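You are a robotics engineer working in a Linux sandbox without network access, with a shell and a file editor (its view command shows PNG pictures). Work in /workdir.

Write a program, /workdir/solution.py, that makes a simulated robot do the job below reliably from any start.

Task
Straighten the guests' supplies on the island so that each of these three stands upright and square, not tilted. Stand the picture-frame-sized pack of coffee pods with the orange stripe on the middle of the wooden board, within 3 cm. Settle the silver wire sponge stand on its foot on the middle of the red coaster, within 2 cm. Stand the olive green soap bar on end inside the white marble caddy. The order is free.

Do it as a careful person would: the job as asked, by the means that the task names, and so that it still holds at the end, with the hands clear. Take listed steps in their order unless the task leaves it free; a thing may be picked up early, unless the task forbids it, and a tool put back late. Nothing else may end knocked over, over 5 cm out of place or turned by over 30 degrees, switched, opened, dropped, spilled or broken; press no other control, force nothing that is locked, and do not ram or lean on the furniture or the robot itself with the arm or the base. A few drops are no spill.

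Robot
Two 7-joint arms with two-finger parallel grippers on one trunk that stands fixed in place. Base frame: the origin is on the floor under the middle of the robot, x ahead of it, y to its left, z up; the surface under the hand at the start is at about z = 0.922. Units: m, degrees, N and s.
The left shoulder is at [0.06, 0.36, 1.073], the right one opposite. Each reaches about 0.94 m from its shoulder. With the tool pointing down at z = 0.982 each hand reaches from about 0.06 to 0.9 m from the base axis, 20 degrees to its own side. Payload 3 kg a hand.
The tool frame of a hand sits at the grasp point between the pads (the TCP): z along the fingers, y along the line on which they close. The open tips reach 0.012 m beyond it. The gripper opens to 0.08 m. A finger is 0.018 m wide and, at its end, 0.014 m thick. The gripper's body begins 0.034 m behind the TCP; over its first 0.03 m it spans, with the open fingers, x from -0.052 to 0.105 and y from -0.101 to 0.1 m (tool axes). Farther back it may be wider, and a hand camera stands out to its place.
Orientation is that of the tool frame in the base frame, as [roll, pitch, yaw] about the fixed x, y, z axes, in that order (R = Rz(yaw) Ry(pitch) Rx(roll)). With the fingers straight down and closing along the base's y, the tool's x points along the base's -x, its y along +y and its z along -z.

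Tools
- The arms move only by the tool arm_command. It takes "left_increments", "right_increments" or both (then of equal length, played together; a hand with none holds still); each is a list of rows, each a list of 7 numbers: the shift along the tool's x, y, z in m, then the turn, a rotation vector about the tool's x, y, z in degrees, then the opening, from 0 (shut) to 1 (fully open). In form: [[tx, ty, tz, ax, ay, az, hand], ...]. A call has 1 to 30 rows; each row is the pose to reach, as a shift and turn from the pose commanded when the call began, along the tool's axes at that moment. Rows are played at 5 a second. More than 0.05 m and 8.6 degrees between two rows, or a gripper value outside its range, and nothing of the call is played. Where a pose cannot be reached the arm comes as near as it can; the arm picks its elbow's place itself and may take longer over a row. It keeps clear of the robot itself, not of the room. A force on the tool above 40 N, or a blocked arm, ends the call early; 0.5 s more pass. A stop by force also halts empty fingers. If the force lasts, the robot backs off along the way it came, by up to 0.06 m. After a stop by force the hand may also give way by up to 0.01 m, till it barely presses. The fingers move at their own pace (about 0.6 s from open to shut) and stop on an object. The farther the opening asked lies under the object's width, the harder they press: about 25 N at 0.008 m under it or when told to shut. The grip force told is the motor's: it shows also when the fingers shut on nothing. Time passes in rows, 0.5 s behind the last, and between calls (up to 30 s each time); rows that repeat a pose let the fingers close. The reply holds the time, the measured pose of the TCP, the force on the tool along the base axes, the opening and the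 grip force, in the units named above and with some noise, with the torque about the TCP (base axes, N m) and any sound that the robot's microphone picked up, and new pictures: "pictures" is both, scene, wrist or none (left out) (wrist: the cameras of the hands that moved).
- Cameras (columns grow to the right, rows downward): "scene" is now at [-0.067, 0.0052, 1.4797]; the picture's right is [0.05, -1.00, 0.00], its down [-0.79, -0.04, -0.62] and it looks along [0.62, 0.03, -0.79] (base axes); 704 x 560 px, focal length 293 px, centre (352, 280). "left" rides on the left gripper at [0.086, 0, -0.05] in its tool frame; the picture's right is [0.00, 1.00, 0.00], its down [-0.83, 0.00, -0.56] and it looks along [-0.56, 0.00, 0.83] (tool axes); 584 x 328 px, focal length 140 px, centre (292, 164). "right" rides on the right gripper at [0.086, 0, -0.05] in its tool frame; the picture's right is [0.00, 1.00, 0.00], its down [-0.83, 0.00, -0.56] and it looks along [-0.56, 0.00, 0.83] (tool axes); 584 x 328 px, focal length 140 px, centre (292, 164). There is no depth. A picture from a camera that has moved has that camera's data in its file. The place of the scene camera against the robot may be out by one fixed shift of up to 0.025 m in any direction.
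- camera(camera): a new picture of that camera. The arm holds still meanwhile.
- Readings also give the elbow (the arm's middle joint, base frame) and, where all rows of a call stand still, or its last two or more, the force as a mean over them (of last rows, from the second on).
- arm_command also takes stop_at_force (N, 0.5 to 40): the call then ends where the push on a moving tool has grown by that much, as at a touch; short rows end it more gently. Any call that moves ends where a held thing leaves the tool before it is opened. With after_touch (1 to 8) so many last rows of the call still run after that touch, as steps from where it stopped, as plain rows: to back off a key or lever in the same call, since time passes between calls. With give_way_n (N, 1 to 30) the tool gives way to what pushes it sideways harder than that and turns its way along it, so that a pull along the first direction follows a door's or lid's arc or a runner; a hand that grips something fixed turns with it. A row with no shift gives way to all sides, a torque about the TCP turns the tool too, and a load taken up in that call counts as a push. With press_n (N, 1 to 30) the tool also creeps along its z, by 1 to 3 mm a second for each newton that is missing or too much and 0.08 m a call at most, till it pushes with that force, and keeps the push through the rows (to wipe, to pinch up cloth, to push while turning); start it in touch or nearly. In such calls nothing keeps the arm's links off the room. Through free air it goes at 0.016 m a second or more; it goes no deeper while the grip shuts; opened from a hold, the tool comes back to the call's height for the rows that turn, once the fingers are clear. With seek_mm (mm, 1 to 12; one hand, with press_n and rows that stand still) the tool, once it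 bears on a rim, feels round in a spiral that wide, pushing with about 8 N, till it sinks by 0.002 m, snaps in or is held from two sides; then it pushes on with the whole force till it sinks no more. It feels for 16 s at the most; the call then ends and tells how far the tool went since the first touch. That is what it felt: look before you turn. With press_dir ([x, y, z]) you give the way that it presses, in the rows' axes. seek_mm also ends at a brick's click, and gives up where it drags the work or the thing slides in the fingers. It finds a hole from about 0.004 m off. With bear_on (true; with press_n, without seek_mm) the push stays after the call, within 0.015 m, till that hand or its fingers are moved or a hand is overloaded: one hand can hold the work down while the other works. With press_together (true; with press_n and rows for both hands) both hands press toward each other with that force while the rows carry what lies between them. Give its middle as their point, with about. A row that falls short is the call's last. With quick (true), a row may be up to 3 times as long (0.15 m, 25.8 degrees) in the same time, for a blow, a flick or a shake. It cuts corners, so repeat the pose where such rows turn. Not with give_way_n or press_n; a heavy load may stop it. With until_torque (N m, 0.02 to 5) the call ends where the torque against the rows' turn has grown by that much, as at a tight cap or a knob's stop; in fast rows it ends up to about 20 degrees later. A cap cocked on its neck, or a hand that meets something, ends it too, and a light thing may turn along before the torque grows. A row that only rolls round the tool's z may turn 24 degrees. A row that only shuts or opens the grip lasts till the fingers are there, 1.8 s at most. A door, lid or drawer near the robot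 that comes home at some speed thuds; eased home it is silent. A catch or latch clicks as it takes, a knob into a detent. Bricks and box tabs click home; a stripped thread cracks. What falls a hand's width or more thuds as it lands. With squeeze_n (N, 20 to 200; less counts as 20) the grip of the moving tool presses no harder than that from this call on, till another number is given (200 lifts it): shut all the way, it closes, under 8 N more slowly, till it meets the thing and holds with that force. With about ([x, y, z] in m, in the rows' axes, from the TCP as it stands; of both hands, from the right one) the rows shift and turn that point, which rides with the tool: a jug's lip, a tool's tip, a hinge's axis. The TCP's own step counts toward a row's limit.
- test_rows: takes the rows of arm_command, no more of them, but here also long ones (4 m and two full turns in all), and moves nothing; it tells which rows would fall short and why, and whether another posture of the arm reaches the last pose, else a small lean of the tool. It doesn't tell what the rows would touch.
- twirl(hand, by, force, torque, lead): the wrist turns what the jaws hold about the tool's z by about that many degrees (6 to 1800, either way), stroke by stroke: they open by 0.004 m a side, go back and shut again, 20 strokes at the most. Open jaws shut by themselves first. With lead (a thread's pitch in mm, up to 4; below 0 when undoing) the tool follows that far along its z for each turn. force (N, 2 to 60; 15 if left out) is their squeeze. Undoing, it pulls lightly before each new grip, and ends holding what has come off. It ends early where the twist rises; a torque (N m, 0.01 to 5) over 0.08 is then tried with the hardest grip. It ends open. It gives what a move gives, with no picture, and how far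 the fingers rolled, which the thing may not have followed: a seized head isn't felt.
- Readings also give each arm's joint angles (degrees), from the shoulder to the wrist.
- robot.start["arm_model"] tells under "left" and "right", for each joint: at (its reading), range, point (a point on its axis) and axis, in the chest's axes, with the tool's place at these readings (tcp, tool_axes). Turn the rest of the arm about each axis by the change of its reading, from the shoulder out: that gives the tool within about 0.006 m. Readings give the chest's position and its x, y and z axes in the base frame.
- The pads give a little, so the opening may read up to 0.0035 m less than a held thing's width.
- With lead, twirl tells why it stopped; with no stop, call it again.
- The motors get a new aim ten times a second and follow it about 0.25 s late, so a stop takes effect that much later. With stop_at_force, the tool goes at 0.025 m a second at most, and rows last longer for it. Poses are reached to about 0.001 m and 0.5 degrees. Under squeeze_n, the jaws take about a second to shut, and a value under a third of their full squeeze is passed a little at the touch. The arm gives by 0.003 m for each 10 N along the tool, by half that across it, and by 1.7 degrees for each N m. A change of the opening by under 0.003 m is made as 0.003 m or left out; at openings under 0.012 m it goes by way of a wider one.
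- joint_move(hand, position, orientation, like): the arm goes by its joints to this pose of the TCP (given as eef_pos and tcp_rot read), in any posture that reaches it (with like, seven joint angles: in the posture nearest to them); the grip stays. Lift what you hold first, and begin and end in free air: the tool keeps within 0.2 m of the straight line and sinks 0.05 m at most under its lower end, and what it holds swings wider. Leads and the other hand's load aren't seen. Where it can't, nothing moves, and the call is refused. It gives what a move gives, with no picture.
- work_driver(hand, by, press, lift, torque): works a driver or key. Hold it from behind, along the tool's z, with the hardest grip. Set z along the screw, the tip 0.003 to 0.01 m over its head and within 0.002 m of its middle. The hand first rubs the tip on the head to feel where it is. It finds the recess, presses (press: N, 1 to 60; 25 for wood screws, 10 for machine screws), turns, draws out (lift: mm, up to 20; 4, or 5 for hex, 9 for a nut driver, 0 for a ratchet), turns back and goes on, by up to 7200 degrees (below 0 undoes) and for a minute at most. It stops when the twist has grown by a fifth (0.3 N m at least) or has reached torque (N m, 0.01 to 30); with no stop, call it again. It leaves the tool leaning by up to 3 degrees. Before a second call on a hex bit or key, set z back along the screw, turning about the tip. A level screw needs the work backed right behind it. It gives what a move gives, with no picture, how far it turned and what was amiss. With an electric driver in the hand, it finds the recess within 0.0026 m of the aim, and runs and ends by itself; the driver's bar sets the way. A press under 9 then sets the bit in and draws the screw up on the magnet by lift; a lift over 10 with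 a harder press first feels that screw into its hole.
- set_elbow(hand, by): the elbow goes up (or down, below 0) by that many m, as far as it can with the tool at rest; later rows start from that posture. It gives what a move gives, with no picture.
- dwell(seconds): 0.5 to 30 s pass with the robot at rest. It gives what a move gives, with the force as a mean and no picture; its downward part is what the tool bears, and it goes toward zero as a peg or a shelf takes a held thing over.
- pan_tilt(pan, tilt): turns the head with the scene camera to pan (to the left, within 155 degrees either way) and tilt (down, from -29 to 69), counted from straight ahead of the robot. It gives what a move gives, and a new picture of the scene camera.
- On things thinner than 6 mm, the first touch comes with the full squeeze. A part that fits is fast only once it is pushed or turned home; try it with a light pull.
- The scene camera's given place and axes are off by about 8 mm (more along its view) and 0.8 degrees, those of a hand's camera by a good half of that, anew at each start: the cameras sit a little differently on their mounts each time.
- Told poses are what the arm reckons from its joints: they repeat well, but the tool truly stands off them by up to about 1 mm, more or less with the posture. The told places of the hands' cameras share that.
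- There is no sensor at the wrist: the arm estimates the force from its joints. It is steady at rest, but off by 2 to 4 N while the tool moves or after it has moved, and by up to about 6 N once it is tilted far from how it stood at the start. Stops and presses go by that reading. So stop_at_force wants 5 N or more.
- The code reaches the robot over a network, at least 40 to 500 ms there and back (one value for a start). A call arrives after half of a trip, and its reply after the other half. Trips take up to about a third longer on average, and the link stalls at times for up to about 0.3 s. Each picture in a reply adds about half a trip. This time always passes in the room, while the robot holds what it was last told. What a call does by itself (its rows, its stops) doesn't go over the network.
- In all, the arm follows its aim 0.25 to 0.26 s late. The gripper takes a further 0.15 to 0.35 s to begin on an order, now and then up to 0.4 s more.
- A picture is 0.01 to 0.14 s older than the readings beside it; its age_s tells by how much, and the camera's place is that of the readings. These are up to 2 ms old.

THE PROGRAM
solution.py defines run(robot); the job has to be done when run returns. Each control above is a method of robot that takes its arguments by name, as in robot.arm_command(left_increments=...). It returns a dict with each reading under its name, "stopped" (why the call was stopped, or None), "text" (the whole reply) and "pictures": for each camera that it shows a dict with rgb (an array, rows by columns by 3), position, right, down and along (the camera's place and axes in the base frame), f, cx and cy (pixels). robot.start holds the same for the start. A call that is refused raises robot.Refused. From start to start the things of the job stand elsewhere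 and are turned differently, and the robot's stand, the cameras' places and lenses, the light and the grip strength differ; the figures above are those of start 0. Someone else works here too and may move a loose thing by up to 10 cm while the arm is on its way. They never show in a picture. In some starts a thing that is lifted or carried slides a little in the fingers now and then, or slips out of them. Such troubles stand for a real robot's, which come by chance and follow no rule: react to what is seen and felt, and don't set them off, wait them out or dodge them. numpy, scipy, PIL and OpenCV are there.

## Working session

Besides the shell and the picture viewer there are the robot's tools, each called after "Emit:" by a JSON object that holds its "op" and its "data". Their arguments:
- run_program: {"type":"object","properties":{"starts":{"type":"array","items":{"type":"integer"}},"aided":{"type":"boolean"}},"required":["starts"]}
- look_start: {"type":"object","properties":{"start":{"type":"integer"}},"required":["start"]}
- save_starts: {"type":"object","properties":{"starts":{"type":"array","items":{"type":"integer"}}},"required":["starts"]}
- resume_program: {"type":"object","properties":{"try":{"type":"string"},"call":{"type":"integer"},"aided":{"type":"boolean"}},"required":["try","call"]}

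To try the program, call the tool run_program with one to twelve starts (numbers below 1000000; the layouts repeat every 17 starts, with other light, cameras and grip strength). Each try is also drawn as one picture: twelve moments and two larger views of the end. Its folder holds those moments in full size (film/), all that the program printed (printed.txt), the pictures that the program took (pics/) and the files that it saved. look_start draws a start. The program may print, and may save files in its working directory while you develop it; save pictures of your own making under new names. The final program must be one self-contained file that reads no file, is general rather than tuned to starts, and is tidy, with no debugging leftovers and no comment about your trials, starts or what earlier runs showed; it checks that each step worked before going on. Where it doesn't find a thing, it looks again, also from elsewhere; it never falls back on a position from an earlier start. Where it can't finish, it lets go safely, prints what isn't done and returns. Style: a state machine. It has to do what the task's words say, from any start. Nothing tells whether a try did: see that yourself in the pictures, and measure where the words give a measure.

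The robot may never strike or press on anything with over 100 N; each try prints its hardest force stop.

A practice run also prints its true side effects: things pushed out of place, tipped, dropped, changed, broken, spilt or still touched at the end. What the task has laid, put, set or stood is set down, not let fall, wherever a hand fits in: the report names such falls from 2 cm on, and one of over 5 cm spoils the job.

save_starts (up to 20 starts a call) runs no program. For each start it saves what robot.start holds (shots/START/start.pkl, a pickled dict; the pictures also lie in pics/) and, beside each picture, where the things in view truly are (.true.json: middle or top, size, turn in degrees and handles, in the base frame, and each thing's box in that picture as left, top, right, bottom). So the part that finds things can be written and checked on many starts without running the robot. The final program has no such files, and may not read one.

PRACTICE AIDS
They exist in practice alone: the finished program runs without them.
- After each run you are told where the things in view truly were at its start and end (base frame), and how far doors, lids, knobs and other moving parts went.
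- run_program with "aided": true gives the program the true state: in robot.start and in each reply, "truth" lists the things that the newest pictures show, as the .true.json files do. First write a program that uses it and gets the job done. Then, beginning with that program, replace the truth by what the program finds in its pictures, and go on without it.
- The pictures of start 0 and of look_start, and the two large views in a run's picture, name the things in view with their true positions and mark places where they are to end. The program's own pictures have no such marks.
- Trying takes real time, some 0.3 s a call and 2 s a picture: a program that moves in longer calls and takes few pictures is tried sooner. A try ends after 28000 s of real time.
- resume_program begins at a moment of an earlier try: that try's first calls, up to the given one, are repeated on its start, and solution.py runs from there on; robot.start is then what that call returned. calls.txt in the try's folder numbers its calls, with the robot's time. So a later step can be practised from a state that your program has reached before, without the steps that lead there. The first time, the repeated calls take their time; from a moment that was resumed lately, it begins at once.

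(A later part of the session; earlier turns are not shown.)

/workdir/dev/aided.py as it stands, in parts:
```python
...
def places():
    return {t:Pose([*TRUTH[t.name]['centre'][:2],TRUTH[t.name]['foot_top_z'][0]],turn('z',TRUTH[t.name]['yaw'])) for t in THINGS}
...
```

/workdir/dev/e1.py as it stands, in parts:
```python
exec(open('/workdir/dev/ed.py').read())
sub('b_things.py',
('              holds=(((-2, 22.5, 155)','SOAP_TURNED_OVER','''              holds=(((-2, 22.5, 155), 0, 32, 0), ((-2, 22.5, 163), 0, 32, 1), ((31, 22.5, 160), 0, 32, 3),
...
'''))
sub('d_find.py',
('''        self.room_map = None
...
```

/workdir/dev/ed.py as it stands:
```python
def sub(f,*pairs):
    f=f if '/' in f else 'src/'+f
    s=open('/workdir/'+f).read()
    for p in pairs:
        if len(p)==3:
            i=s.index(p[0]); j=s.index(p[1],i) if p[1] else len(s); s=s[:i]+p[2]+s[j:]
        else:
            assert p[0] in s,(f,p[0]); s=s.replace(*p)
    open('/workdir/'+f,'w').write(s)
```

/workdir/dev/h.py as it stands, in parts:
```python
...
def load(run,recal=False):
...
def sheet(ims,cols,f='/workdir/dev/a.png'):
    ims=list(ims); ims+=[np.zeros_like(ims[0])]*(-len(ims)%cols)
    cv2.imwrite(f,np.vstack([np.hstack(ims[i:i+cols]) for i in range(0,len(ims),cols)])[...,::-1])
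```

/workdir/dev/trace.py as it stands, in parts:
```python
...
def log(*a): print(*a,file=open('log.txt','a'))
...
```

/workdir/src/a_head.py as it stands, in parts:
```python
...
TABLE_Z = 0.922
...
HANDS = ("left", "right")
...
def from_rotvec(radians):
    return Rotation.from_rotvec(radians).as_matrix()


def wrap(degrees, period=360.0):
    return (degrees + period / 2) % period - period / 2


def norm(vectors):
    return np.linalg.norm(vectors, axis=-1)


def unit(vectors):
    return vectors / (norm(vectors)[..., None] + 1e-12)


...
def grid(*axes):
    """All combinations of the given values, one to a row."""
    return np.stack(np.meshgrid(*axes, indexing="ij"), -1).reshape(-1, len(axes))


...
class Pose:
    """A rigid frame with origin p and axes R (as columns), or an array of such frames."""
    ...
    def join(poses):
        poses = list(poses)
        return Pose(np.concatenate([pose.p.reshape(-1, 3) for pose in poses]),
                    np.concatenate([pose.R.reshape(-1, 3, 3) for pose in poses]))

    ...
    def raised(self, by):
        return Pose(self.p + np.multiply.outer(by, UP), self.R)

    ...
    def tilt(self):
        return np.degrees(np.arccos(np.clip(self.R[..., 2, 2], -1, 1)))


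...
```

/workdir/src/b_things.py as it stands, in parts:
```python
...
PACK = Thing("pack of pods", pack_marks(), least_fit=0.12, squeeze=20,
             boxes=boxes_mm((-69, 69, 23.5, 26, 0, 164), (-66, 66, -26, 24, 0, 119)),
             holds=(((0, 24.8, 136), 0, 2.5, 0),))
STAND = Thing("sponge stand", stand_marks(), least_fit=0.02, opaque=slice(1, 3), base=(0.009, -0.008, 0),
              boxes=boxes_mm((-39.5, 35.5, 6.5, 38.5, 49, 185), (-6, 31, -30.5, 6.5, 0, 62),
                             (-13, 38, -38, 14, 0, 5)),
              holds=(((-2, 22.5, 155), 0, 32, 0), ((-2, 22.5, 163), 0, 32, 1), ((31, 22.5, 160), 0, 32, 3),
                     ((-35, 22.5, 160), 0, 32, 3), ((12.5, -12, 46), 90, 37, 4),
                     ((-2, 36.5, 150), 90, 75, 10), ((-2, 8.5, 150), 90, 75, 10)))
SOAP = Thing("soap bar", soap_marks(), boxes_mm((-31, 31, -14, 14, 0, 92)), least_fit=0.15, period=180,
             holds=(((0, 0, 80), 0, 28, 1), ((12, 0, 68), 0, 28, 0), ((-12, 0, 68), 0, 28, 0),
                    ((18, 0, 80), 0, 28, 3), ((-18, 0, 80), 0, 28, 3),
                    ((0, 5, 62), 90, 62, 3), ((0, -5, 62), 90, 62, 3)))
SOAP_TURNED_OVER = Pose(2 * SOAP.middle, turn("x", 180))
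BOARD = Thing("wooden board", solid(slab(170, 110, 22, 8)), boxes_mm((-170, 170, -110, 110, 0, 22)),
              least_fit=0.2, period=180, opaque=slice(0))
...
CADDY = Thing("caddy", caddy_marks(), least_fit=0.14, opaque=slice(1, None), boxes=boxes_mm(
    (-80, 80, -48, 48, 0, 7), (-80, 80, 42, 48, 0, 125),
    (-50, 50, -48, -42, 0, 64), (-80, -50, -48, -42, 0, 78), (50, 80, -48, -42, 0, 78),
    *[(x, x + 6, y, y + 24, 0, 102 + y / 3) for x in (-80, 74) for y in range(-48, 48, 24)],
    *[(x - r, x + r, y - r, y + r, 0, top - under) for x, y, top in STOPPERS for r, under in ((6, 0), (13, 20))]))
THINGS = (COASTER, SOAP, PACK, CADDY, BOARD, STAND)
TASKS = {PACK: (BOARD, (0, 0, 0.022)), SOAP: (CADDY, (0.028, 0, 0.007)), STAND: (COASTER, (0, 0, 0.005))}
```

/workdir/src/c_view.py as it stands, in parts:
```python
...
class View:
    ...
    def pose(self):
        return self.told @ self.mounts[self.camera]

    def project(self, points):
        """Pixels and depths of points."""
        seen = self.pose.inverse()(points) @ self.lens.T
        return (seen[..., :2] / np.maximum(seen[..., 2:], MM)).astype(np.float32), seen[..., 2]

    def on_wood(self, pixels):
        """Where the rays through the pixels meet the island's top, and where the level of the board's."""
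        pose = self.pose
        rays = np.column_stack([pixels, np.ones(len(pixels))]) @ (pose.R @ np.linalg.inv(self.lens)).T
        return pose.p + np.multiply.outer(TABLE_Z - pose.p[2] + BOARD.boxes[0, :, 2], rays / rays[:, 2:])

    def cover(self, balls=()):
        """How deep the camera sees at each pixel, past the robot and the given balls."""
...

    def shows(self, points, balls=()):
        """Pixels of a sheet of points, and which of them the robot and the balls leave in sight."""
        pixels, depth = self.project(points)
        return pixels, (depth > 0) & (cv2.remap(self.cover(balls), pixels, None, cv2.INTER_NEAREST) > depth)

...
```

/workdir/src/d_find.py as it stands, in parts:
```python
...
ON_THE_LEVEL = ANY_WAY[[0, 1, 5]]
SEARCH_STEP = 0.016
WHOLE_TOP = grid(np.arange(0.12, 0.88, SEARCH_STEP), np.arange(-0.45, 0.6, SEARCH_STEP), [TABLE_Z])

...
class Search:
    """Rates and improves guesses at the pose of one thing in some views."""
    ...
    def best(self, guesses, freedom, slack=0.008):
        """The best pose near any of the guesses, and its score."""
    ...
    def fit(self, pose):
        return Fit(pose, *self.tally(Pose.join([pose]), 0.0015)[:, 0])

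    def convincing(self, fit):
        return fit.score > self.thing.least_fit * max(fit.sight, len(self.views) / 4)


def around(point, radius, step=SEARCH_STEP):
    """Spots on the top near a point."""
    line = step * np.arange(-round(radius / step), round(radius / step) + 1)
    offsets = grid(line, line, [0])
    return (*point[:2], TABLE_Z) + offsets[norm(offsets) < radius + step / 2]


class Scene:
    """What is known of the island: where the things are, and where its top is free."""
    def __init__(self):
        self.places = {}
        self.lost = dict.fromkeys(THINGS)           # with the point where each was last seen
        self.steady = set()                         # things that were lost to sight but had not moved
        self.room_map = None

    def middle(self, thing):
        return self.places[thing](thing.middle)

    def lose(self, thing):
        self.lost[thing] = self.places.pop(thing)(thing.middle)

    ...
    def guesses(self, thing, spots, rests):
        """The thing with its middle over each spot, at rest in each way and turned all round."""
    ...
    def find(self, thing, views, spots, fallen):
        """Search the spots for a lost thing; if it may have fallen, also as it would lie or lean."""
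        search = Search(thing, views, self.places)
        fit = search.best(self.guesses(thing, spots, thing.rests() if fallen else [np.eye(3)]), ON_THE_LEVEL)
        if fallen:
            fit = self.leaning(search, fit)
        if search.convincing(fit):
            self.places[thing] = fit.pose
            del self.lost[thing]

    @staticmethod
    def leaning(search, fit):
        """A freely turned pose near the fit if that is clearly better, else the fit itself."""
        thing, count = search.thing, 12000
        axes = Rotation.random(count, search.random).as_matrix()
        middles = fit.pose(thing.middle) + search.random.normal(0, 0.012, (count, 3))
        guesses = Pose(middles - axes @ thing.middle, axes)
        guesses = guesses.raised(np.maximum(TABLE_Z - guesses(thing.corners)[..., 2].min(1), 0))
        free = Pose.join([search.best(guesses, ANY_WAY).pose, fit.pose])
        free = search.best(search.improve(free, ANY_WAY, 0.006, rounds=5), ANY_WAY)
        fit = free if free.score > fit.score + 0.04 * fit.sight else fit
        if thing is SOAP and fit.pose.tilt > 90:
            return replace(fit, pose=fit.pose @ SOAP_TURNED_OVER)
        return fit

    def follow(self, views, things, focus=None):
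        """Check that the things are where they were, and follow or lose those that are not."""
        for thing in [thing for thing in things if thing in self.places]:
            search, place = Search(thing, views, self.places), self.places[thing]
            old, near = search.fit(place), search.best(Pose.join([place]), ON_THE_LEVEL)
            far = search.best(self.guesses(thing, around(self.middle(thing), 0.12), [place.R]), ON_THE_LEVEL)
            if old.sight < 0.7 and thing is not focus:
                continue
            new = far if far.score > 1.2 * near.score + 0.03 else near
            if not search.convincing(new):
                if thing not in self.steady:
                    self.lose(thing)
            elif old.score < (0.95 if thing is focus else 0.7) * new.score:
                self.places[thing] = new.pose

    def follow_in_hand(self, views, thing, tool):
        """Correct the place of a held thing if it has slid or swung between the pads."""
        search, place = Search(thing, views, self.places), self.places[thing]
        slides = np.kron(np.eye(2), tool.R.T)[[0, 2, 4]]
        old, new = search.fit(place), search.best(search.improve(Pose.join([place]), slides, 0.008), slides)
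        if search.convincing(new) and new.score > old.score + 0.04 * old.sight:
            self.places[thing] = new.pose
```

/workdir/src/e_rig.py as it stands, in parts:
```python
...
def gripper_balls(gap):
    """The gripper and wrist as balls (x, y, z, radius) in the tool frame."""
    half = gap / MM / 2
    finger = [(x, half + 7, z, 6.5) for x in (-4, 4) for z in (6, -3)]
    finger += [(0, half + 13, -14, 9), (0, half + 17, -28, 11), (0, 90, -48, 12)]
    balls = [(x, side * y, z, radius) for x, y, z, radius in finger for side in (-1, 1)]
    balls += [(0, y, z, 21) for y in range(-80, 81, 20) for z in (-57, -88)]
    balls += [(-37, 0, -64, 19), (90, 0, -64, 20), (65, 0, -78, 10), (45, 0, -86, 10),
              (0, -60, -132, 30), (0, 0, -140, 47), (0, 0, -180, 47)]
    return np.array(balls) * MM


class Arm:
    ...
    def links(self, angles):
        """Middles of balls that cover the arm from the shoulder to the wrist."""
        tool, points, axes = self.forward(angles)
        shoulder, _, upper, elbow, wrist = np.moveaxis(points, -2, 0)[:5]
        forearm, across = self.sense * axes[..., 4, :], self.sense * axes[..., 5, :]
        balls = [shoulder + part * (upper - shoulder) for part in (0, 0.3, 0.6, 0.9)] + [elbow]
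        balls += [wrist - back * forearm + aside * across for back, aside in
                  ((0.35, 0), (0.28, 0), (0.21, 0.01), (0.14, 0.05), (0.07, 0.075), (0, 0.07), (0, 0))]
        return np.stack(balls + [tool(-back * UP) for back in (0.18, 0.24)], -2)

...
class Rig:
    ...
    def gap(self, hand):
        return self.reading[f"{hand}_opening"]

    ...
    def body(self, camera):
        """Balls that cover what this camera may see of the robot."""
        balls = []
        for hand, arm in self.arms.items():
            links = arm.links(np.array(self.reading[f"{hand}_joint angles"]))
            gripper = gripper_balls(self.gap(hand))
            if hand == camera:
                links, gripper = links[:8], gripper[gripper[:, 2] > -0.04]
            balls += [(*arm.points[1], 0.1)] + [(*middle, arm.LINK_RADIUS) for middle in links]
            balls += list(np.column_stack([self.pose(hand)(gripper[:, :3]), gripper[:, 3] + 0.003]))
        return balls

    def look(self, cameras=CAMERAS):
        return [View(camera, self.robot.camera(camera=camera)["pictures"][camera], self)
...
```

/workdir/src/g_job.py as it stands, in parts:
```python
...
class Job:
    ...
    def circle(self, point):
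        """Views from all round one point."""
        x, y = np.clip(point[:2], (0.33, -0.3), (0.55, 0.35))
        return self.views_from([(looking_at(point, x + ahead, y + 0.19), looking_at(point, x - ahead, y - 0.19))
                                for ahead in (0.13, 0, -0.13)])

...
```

```bash
cd /workdir && for s in 36 40 43; do grep "approach>CHOOSE\|grasp>REC\|LOST c" runs/007_start$s/log.txt | grep -v "choose>" | cut -c1-250; done; grep -h "pack.*gap" runs/007*/log.txt | grep -o "gap.*" | sort | uniq -c; cat > dev/t7.py <<'E'
exec(open('/workdir/dev/h.py').read())
out=[]
for r in sys.argv[2:]:
    V,rig=load(r); D=pickle.load(open(f'runs/{r}/log.pkl','rb'))['log']
    for g in sorted({v.group for v in V}):
        idx=[i for i,v in enumerate(V) if v.group==g]; W=[V[i] for i in idx]
        if len(W)!=3 or W[0].tag=='survey': continue
        sc=Scene(); P={t:Pose(*D[idx[0]]['places'][t.name]) for t in THINGS if t.name in D[idx[0]]['places']}; sc.places=P
        for t in P:
            if t not in W[0].truth or W[0].truth[t].p[2]>TABLE_Z+.025: continue
            T=W[0].truth[t]; err=lambda p:(norm(p(t.middle)-T(t.middle))*1e3,abs(wrap(p.yaw-T.yaw,t.period)))
            s=Search(t,W,P); old=s.fit(P[t]); near=s.best(Pose.join([P[t]]),ON_THE_LEVEL); G=sc.guesses(t,around(sc.middle(t),.12),[P[t].R]); far=s.best(G,ON_THE_LEVEL)
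            away=s.best(G[norm(G(t.middle)-T(t.middle))>.05],ON_THE_LEVEL)
            out.append((r,g,W[0].tag,t.name,*[x for f in (old,near,far,away) for x in (f.sight,f.score,*err(f.pose))]))
        for v in W: v.__dict__.pop('evidence',None); v.__dict__.pop('tones',None)
pickle.dump(out,open(f'dev/t7_{sys.argv[1]}.pkl','wb'))
E
(python dev/t7.py a 007_start8 007_start36 007_start40 007_start20 & python dev/t7.py b 007_start43 007_start35 007_start39; wait)
cat > dev/t7s.py <<'E'
import pickle,glob,numpy as np
np.set_printoptions(suppress=True,linewidth=200,precision=2)
R=[r for f in glob.glob('dev/t7_[ab].pkl') for r in pickle.load(open(f,'rb'))]
for n in sorted({r[3] for r in R}):
    A=np.array([r[4:] for r in R if r[3]==n]).reshape(-1,4,4); o,ne,f,a=A.transpose(1,0,2)
    print(n,len(A))
    for lo,hi in ((0,.4),(.4,.7),(.7,1.1),(1.1,1.6),(1.6,9)):
        k=(o[:,0]>=lo)&(o[:,0]<hi)&(o[:,2]<8)
        if k.sum(): 
            q=lambda x:np.percentile(x,[0,10,50]); ka=k&(a[:,2]>25)
            print('  ',lo,k.sum(),'near',q(ne[k,1]/np.maximum(ne[k,0],.75)),'away',np.percentile(a[ka,1]/np.maximum(a[ka,0],.75),[50,90,100]) if ka.any() else '','err',np.percentile(ne[k,2],[50,90,100]).round(1),np.percentile(ne[k,3],[90,100]).round(1),'jumps',((f[k,1]>1.2*ne[k,1]+.03)&(f[k,2]>10)).sum())
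E
python dev/t7s.py
```

```text
   71 seek>CHOOSE v23 cpu4.8 pack(490 70 1004 y-91 t0) true[0.49, 0.071, 1.004] y-90.0 t0 LOST caddy  
  160 release>CHOOSE v54 cpu1.4 spon(321 71 1020 y-170 t0) true[0.321, 0.071, 1.019] y-167.0 t0 LOST caddy  
  397 approach>CHOOSE v137 cpu2.8 pack(481 292 1004 y-92 t0) true[0.481, 0.256, 1.004] y-90.0 t0  
  416 approach>CHOOSE v140 cpu1.9 pack(481 263 1004 y-93 t0) true[0.481, 0.256, 1.004] y-90.0 t0  
  219 release>CHOOSE v54 cpu1.5 soap(593 112 975 y180 t0) true[0.594, 0.112, 0.975] y179.0 t0 LOST coaster LOST sponge stand  
  543 approach>CHOOSE v141 cpu1.5 pack(365 367 1004 y-92 t0) true[0.364, 0.337, 1.004] y-90.0 t0  
  565 approach>CHOOSE v144 cpu1.4 pack(364 338 1004 y-91 t0) true[0.364, 0.337, 1.004] y-90.0 t0  
  594 grasp>RECOVER v153 cpu0.6 pack(370 341 1004 y-95 t0) true[0.364, 0.337, 1.004] y-90.0 t0  
      5 gap2.2
      7 gap2.3
      9 gap2.4
     11 gap2.5
caddy 184
   0 8 near [0.02 0.04 0.07] away [0.04 0.05 0.05] err [ 7.5 11.7 17.4] [1.9 2.4] jumps 0
   0.4 9 near [0.1  0.13 0.21] away [0.04 0.09 0.11] err [2.7 4.9 6.8] [2.9 3.9] jumps 0
   0.7 31 near [0.12 0.28 0.33] away [0.09 0.13 0.18] err [2.4 4.1 5. ] [2.8 3.6] jumps 0
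   1.1 68 near [0.19 0.28 0.32] away [0.05 0.11 0.14] err [1.8 3.5 7.3] [2.3 4.6] jumps 0
   1.6 68 near [0.22 0.29 0.33] away [0.06 0.12 0.13] err [1.6 3.  5.3] [1.2 2.1] jumps 0
coaster 184
   0 3 near [0.04 0.04 0.04] away [-0.01 -0.01 -0.01] err [3.3 7.1 8.1] [3.9 4.2] jumps 0
   0.4 4 near [0.29 0.31 0.4 ] away [-0.01  0.05  0.07] err [1.2 2.  2.3] [1. 1.] jumps 0
   0.7 41 near [0.05 0.27 0.53] away [0.   0.07 0.13] err [1.  2.2 2.4] [1.3 3. ] jumps 0
   1.1 82 near [0.24 0.31 0.39] away [0.   0.06 0.14] err [1.1 2.  2.8] [1.7 2.9] jumps 0
   1.6 54 near [0.44 0.6  0.64] away [0.   0.12 0.14] err [0.8 1.3 1.4] [1.  1.8] jumps 0
pack of pods 176
   0 5 near [0.02 0.02 0.14] away [0.09 0.17 0.18] err [ 4.4 14.6 20.5] [3.4 3.7] jumps 1
   0.4 4 near [0.12 0.14 0.22] away [0.2 0.2 0.2] err [2.6 4.8 5.5] [0.9 1. ] jumps 1
   0.7 12 near [0.14 0.19 0.41] away [0.2  0.22 0.22] err [1.4 6.9 8. ] [1.1 1.5] jumps 0
   1.1 50 near [0.23 0.31 0.37] away [0.18 0.29 0.34] err [1.2 1.8 7.2] [1. 5.] jumps 0
   1.6 102 near [0.22 0.26 0.34] away [0.27 0.36 0.4 ] err [1.1 1.7 4.1] [0.9 1.8] jumps 0
soap bar 143
   0 7 near [-0.01  0.01  0.04] away [0.03 0.09 0.13] err [ 4.5  9.5 10.5] [14.1 14.3] jumps 0
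   0.4 14 near [0.24 0.3  0.38] away [0.23 0.34 0.38] err [ 2.8 11.6 15.4] [3.3 6.4] jumps 0
   0.7 39 near [0.25 0.36 0.5 ] away [0.23 0.32 0.39] err [1.1 2.7 7.8] [4.4 7.7] jumps 0
   1.1 26 near [0.25 0.34 0.49] away [0.17 0.3  0.41] err [1.1 3.5 6.3] [2.6 3.6] jumps 1
   1.6 51 near [0.37 0.42 0.48] away [0.15 0.21 0.28] err [1.4 2.9 3.2] [3.5 6.3] jumps 0
sponge stand 172
   0.4 2 near [0.11 0.12 0.14] away [0.06 0.11 0.12] err [1.5 2.1 2.2] [0.9 0.9] jumps 0
   0.7 7 near [0.15 0.17 0.24] away [0.16 0.18 0.19] err [1.3 1.8 1.9] [1.6 1.7] jumps 0
   1.1 57 near [-0.14  0.11  0.18] away [0.1  0.17 0.25] err [1.4 2.7 7.7] [ 3.9 14.5] jumps 2
   1.6 104 near [0.11 0.14 0.18] away [0.08 0.14 0.23] err [1.  1.7 2.9] [2.4 3.2] jumps 0
wooden board 184
   0 2 near [0.   0.   0.02] away [0.18 0.18 0.18] err [6.9 8.1 8.4] [2.  2.1] jumps 2
   0.7 31 near [0.43 0.45 0.52] away [0.3  0.33 0.34] err [1.  2.6 2.8] [0.6 0.7] jumps 0
   1.1 41 near [0.38 0.45 0.51] away [0.29 0.36 0.41] err [0.8 1.7 2.8] [0.5 0.8] jumps 0
   1.6 110 near [0.38 0.46 0.51] away [0.26 0.3  0.36] err [0.8 1.7 2.6] [0.5 0.7] jumps 0
```

```bash
cd /workdir && cat > dev/t15.py <<'E'
exec(open('/workdir/dev/h.py').read())
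R=[r for f in glob.glob('dev/t7_[ab].pkl') for r in pickle.load(open(f,'rb'))]
for r in R:
    o,n,f,a=np.array(r[4:]).reshape(4,4)
    if o[0]>.7 and (n[1]/n[0]<.1 or (f[1]>1.2*n[1]+.03 and f[2]>10)): print(r[:4],o.round(2),n.round(2),f.round(2))
ims=[]
for r,g,t in (('007_start43',54,STAND),('007_start40',54,CADDY),('007_start40',137,PACK)):
    V,rig=load(r)
    for v in V[g-3:g]:
        im=v.rgb.copy(); c=v.cover()<9; im[(c^ndimage.binary_erosion(c))]=(255,0,255)
        px,d=v.project(v.truth[t](t.corners))
        if d.min()>0: cv2.polylines(im,[cv2.convexHull(np.rint(px).astype(np.int32))],True,(0,255,0))
        ims.append(cv2.resize(im[:395] if v.camera=='scene' else im,(520,292)))
sheet(ims,3)
E
python dev/t15.py
```

```text
('007_start43', 51, 'aim', 'sponge stand') [ 1.32 -0.21  0.62  0.55] [ 1.32 -0.17  7.73 14.51] [  0.27  -0.   100.31  35.54]
('007_start43', 54, 'release', 'coaster') [0.87 0.03 1.12 0.34] [0.84 0.04 0.32 0.47] [0.84 0.04 0.28 0.29]
('007_start43', 54, 'release', 'sponge stand') [ 1.27 -0.19  0.62  0.55] [ 1.28 -0.18  1.6   3.04] [ 0.22  0.01 92.93 47.75]
('007_start39', 59, 'aim', 'sponge stand') [ 1.33  0.14 26.94  1.2 ] [ 1.43  0.1  29.58  2.89] [ 1.72  0.23 24.    0.52]
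('007_start39', 74, 'grasp', 'sponge stand') [1.41 0.13 1.87 0.62] [1.4  0.13 0.84 0.02] [1.4  0.13 0.41 0.28]
('007_start39', 130, 'release', 'sponge stand') [1.44 0.12 1.87 0.62] [1.44 0.14 0.56 0.4 ] [1.44 0.14 0.44 0.37]
('007_start8', 35, 'aim', 'sponge stand') [ 1.94  0.17 31.84  0.  ] [ 2.02  0.18 36.16  5.81] [ 2.09  0.42 10.41  0.29]
('007_start20', 46, 'release', 'soap bar') [1.3  0.51 1.44 0.13] [1.37 0.51 6.3  0.81] [ 1.71  0.7  12.66  9.16]
```

View /workdir/dev/a.png

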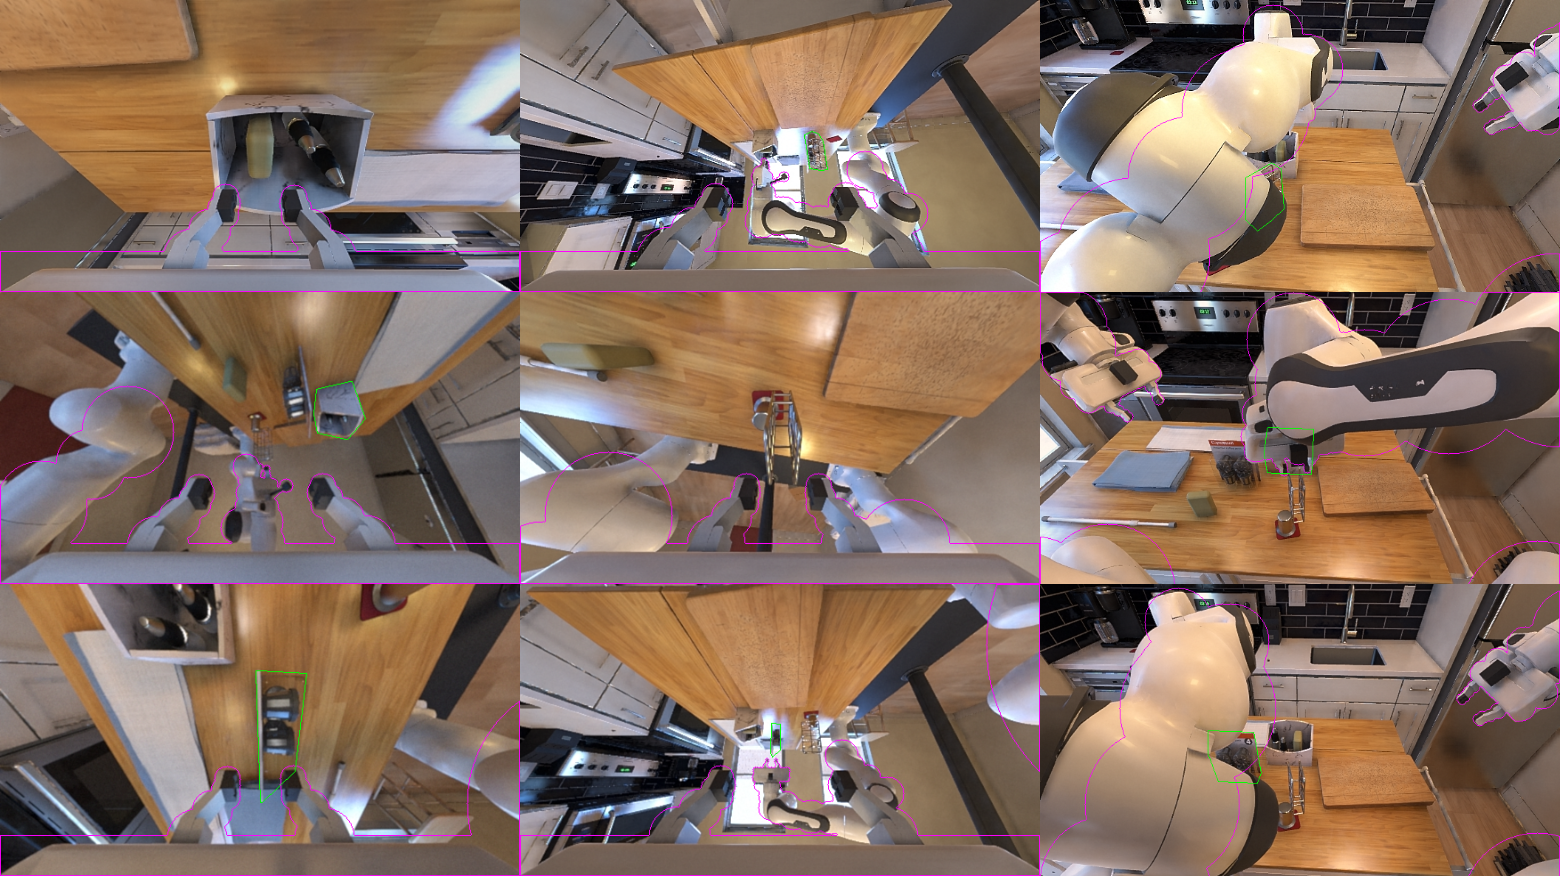

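```bash
cd /workdir && cat > dev/e2.py <<'E'
exec(open('/workdir/dev/ed.py').read())
sub('b_things.py',('(-66, 66, -26, 24, 0, 119)','(-66, 66, -26, 24, 0, 125)'),('(0, 24.8, 136)','(0, 24.8, 142)'))
sub('c_view.py',
('    def on_wood','    def shows','''    def rays(self, pixels):
        return np.column_stack([pixels, np.ones(len(pixels))]) @ (self.pose.R @ np.linalg.inv(self.lens)).T

    def on_wood(self, pixels):
        """Where the rays through the pixels meet the island's top, and where the level of the board's."""
        eye, rays = self.pose.p, self.rays(pixels)
        return eye + np.multiply.outer(TABLE_Z - eye[2] + BOARD.boxes[0, :, 2], rays / rays[:, 2:])

    @cached_property
    def robot_cover(self):
        """How deep the camera sees at each pixel before it meets the robot."""
        rows, columns = np.arange(1, self.height, 3), np.arange(1, self.width, 3)
        rays = np.float32(unit(self.rays(grid(rows, columns)[:, ::-1])))
        depths, forward = np.full(len(rays), 9, np.float32), rays @ self.pose.R[:, 2]
        for way, radius in zip(np.float32(self.body[:, :3] - self.pose.p), self.body[:, 3]):
            hit = rays @ way > np.sqrt(max(way @ way - radius ** 2, 0))
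            depths[hit] = np.minimum(depths[hit], forward[hit] * norm(way) + 0.005)
        depths = cv2.resize(depths.reshape(len(rows), -1), (self.width, self.height),
                            interpolation=cv2.INTER_NEAREST)
        if self.camera in HANDS:
            depths[round(0.86 * self.height):] = 0          # the gripper's own body
        return depths

    def cover(self, balls):
        """How deep the camera sees at each pixel, past the robot and some small balls."""
        depths, balls = np.full_like(self.robot_cover, 9), np.reshape(balls, (-1, 4))
        pixels, depth = self.project(balls[:, :3])
        stretch = np.sqrt(norm(balls[:, :3] - self.told.p) / abs(depth))
        for k in np.argsort(-depth):
            if depth[k] > 1.2 * balls[k, 3]:
                radius = round(self.lens[0, 0] * balls[k, 3] * stretch[k] / depth[k])
                cv2.circle(depths, np.rint(pixels[k]).astype(int).tolist(), radius, depth[k] + 0.005, -1)
        return np.minimum(depths, self.robot_cover)

'''))
sub('e_rig.py',
('for part in (0, 0.3, 0.6, 0.9)] + [elbow]\n','for part in (0, 0.3, 0.6, 0.9)]\n        balls += [elbow + aside * axes[..., 3, :] for aside in (-0.06, 0, 0.06)]\n'),
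('links[:8]','links[:10]'),
('''        return balls

    def look''','''        return np.array(balls)

    def look'''))
sub('d_find.py',
('''    def convincing(self, fit):
        return fit.score > self.thing.least_fit''','''    def convincing(self, fit, doubt=1.0):
        return fit.score > doubt * self.thing.least_fit'''),
('# with the point where each was last seen','# with the pose in which each was last known'),
('self.places.pop(thing)(thing.middle)','self.places.pop(thing)'),
('''            self.places[thing] = fit.pose
            del self.lost[thing]
''','''            self.places[thing] = self.same_way_up(thing, fit.pose, self.lost.pop(thing))

    @staticmethod
    def same_way_up(thing, pose, before):
        """The soap's ends look alike: its foot is the lower one, or the one that it has toppled from."""
        if thing is not SOAP:
            return pose
        both = Pose.join([pose, pose @ SOAP_TURNED_OVER])
        return both[np.argmin(both.tilt if before is None or both.tilt.min() < 50 else norm(both.p - before.p))]
'''),
('        fit = free if free.score','    def follow(','''        return free if free.score > fit.score + 0.04 * fit.sight else fit

'''),
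('if not search.convincing(new):\n                if thing','if not search.convincing(new, doubt=0.5 if new is near else 1):\n                if thing'),
('    def follow_in_hand',None,'''    def follow_in_hand(self, views, thing, tool):
        """Correct the place of a held thing if it has slid or swung; False if it is not seen there."""
        search, place = Search(thing, views, self.places), self.places[thing]
        fit, in_tool_axes = search.fit(place), np.kron(np.eye(2), tool.R.T)
        for free, gain in (([0, 2, 4], 0.04), (range(6), 0.07)):        # flat between the pads, or askew
            spread = np.array([0.008, 0.003, 0.008, 0.12, 0.25, 0.06])[free]
            slides = search.random.normal(0, spread, (6000, len(free))) @ in_tool_axes[free]
            swung = Pose(tool.p + slides[:, :3], from_rotvec(slides[:, 3:])) @ Pose(place.p - tool.p, place.R)
            new = search.best(swung.raised(search.random.uniform(-0.03, 0, len(swung))), in_tool_axes[free], 0.004)
            if search.convincing(new) and new.score > fit.score + gain * fit.sight:
                fit = new
        self.places[thing] = fit.pose
        return search.convincing(fit, doubt=0.5)
'''))
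E
python dev/e2.py && cat > dev/t16.py <<'E'
exec(open('/workdir/dev/h.py').read())
for r in sys.argv[1:]:
    V,rig=load(r); D=pickle.load(open(f'runs/{r}/log.pkl','rb'))['log']; out=[]
    for g in sorted({v.group for v in V if v.tag=='aim'}):
        W=V[g-3:g]; sc=Scene(); sc.places={t:Pose(*D[g-1]['places'][t.name]) for t in THINGS if t.name in D[g-1]['places']}; rig.reading=W[0].reading
        t,hand=min(((t,h) for t in TASKS for h in HANDS),key=lambda a:norm(sc.middle(a[0])-rig.pose(a[1]).p)+(sc.places[a[0]].p[2]<.945)); T=W[0].raw[t]
        e=lambda:(1e3*(sc.middle(t)-T['centre'])).round().astype(int).tolist(); a=e(); t0=time.time()
        ok=sc.follow_in_hand(W,t,rig.pose(hand)); f=Search(t,W,sc.places).fit(sc.places[t])
        out.append('%s %s%s t%.0f/%d s%.2f'%(t.name[:2],a,'>'+str(e()) if a!=e() else '',sc.places[t].tilt,T['tilt'],f.score/f.sight))
    print(r[-2:],' | '.join(out).replace(', ',','),round(time.time()-t0,1))
E
python dev/t16.py 007_start{8,20,35,36,39} 006_start17 > dev/o0.txt & python dev/t16.py 007_start{40,41,43} 006_start{8,21} > dev/o1.txt; wait; cat dev/o[01].txt; python - <<'E'
exec(open('/workdir/dev/h.py').read())
D=pickle.load(open('/workdir/runs/007_start39/log.pkl','rb'))['log']
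for i in (71,87,103): print(D[i]['places']['soap bar'][0].round(3))
E
```

```text
t8 sp [-4,2,31]>[0,1,-4] t1/1 s0.20 | sp [1,1,-3] t0/1 s0.19 | so [-1,0,0]>[1,0,0] t5/0 s0.49 | so [-1,0,1] t0/0 s0.49 1.2
20 pa [0,-1,2] t0/0 s0.30 | pa [0,-1,2] t1/1 s0.32 | so [-2,0,0]>[2,2,-3] t3/1 s0.47 | so [2,0,-2] t0/1 s0.44 | sp [1,1,0] t0/0 s0.21 | sp [0,1,0] t0/0 s0.21 0.9
35 pa [0,1,2] t0/0 s0.30 | pa [-1,1,1] t0/0 s0.31 | so [-2,0,1] t0/0 s0.34 | so [-1,0,-1] t0/1 s0.40 | sp [0,0,0] t0/1 s0.17 | sp [0,0,1] t0/0 s0.19 1.6
36 pa [-1,-1,2] t0/0 s0.24 | pa [-1,0,2] t0/0 s0.32 | so [-1,0,0] t1/1 s0.35 | so [2,0,-3] t0/3 s0.47 | sp [1,0,0] t0/0 s0.20 | sp [0,0,0] t0/0 s0.18 0.9
39 pa [0,-1,3]>[0,1,0] t0/0 s0.34 | pa [1,-27,27]>[1,0,-2] t1/0 s0.34 | pa [0,1,-2] t0/1 s0.33 | sp [4,4,26]>[-1,-3,-4] t3/1 s0.19 | sp [-1,-4,-3] t0/3 s0.12 | so [0,1,3]>[1,1,-1] t3/179 s0.45 | so [0,0,0] t0/180 s0.38 | so [0,0,0] t0/180 s0.38 0.6
17 pa [0,-1,9]>[0,-1,0] t0/0 s0.33 | pa [0,-18,24]>[1,-1,0] t0/0 s0.28 | pa [-3,0,0] t0/2 s0.24 | sp [0,-1,0] t0/1 s0.23 | sp [0,-1,0] t0/0 s0.24 | so [1,0,0] t0/0 s0.35 | so [0,0,0] t0/0 s0.35 0.6
40 sp [0,0,1] t0/1 s0.17 | sp [0,0,1] t0/0 s0.17 | so [0,-1,0] t0/0 s0.33 | so [0,0,0] t0/0 s0.34 1.1
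41 pa [0,-1,2]>[0,1,-2] t0/0 s0.35 | pa [0,0,3] t0/0 s0.31 | so [0,1,1]>[3,1,-1] t1/0 s0.40 | so [3,0,-2]>[2,0,-1] t6/2 s0.44 | sp [-15,35,23]>[0,0,0] t17/18 s0.16 1.5
43 so [1,0,0]>[3,0,-3] t1/0 s0.44 | so [3,0,-3] t0/1 s0.46 | sp [-2,0,-1] t0/0 s0.26 | sp [0,-1,0] t0/0 s0.28 1.3
t8 pa [0,0,0] t0/0 s0.36 | pa [0,0,0] t0/0 s0.36 | sp [1,7,29]>[0,1,-1] t4/5 s0.22 | sp [-3,5,2]>[-1,0,0] t3/5 s0.21 | sp [1,1,20]>[-1,1,0] t1/1 s0.21 1.4
21 pa [-1,-1,29]>[-1,2,1] t1/1 s0.28 | pa [0,-2,0] t0/0 s0.30 | so [0,0,-1] t0/0 s0.52 | sp [0,1,1] t0/0 s0.23 | sp [0,0,0] t0/0 s0.22 0.9
[0.495 0.124 0.936]
[0.463 0.02  0.936]
[0.47  0.019 0.936]
```

```bash
cd /workdir && cat > dev/e3.py <<'E'
exec(open('/workdir/dev/ed.py').read())
sub('d_find.py',
('    def follow_in_hand',None,'''    def follow_in_hand(self, views, thing, tool, askew):
        """Correct the place of a held thing if it has slid or swung; False if it is not seen there."""
        search, place = Search(thing, views, self.places), self.places[thing]
        free = range(6) if askew else [0, 2, 4]
        freedom = np.kron(np.eye(2), tool.R.T)[free]
        slides = search.random.normal(0, SLIDES[free], (6000, len(free))) @ freedom
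        swung = Pose(tool.p + slides[:, :3], from_rotvec(slides[:, 3:])) @ Pose(place.p - tool.p, place.R)
        old = search.fit(place)
        new = search.best(swung.raised(search.random.uniform(-0.03, 0, len(swung))), freedom, slack=0.004)
        if search.convincing(new) and new.score > 1.15 * old.score + 0.01 * old.sight:
            self.places[thing] = new.pose
        return search.convincing(new) or search.convincing(old, doubt=0.5)
'''),
('SEARCH_STEP = 0.016\n','SLIDES = np.array([0.008, 0.003, 0.008, 0.12, 0.25, 0.06])      # how far a held thing may go in each way\nSEARCH_STEP = 0.016\n'))
sub('dev/t16.py',('rig.pose(hand));','rig.pose(hand),t is STAND and abs(rig.gap(hand)-.032)>.0007);'))
E
python dev/e3.py; python dev/t16.py 007_start{8,20,39} 006_start17 > dev/o0.txt & python dev/t16.py 007_start{41,43} 006_start8 > dev/o1.txt; wait; cat dev/o[01].txt | tr '|' '\n' | grep '>'
```

```text
t8 sp [-4,2,31]>[0,1,-4] t1/1 s0.20 
 so [-1,0,0]>[1,0,0] t5/0 s0.49 
 pa [1,-27,27]>[1,0,-2] t1/0 s0.34 
 sp [4,4,26]>[-1,-3,-4] t3/1 s0.19 
17 pa [0,-1,9]>[0,-1,0] t0/0 s0.33 
 pa [0,-18,24]>[1,-1,0] t0/0 s0.28 
 sp [-15,35,23]>[-1,0,2] t18/18 s0.17 1.0
43 so [1,0,0]>[3,0,-3] t1/0 s0.44 
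 sp [1,7,29]>[-9,4,5] t5/5 s0.13 
 sp [1,1,20]>[-1,1,0] t1/1 s0.21 0.7
```

View /workdir/dev/m0.png

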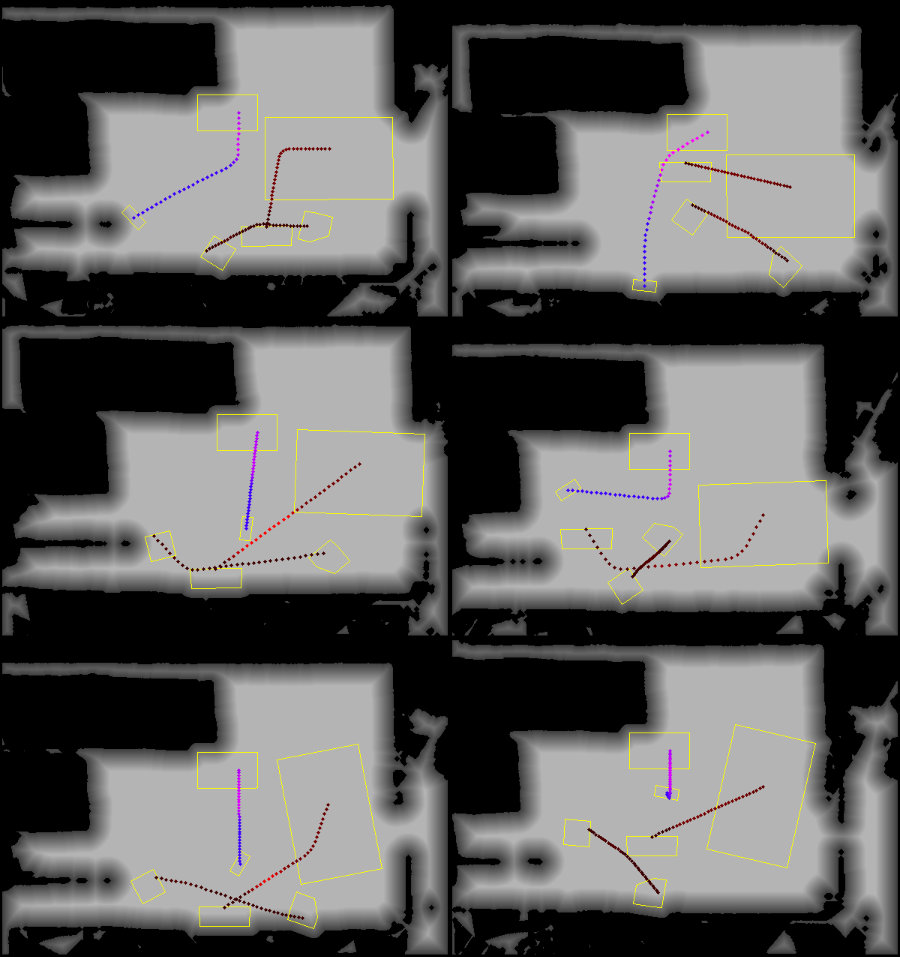

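```bash
cd /workdir && cat > dev/t6.py <<'E'
exec(open('/workdir/dev/h.py').read())
out=[]
runs=sorted(os.path.basename(d) for d in glob.glob('runs/00[567]_*'))
for r in runs[int(sys.argv[1])::2]:
    V,rig=load(r); S=V[:10]; del V; T=S[9].truth; sc=Scene(); sc.places=dict(T)
    for t in THINGS:
        s=Search(t,S,T); f=s.best(Pose.join([T[t]]),ON_THE_LEVEL)
        if t in (STAND,SOAP):
            spots=WHOLE_TOP[norm((WHOLE_TOP-T[t].p)[:,:2])>.12]; a=s.best(sc.guesses(t,spots,[np.eye(3)]),ON_THE_LEVEL)
        else: a=f
        out.append((r,t.name,f.score/max(f.sight,2.5),a.score/max(a.sight,2.5),f.sight,a.sight))
pickle.dump(out,open(f'dev/t6_{sys.argv[1]}.pkl','wb'))
E
python dev/t6.py 0 & python dev/t6.py 1; wait; python - <<'E'
import pickle,numpy as np
np.set_printoptions(suppress=True,linewidth=200,precision=2)
R=pickle.load(open('/workdir/dev/t6_0.pkl','rb'))+pickle.load(open('/workdir/dev/t6_1.pkl','rb'))
for n in sorted({r[1] for r in R}):
    A=np.array([r[2:] for r in R if r[1]==n]); print(n,np.sort(A[:,0])[[0,1,2,12]],np.sort(A[:,1])[[12,-3,-2,-1]],A[:,2].min(),np.median(A[:,3]))
E
```

```text
caddy [0.24 0.24 0.24 0.29] [0.29 0.32 0.33 0.33] 3.3506031313703906 5.5786228425161735
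coaster [0.6  0.62 0.62 0.65] [0.65 0.68 0.68 0.69] 4.287068123036692 5.374117513119346
pack of pods [0.28 0.29 0.29 0.35] [0.35 0.41 0.41 0.41] 3.4332076705984593 5.3427794939448745
soap bar [0.38 0.41 0.42 0.47] [-0.01  0.04  0.04  0.04] 4.277757464873396 1.2508302743864914
sponge stand [0.11 0.12 0.12 0.16] [0.1  0.14 0.14 0.15] 4.629601755196278 2.1987400648037
wooden board [0.46 0.48 0.49 0.52] [0.52 0.57 0.57 0.58] 3.826417433851518 5.610123452633024
```

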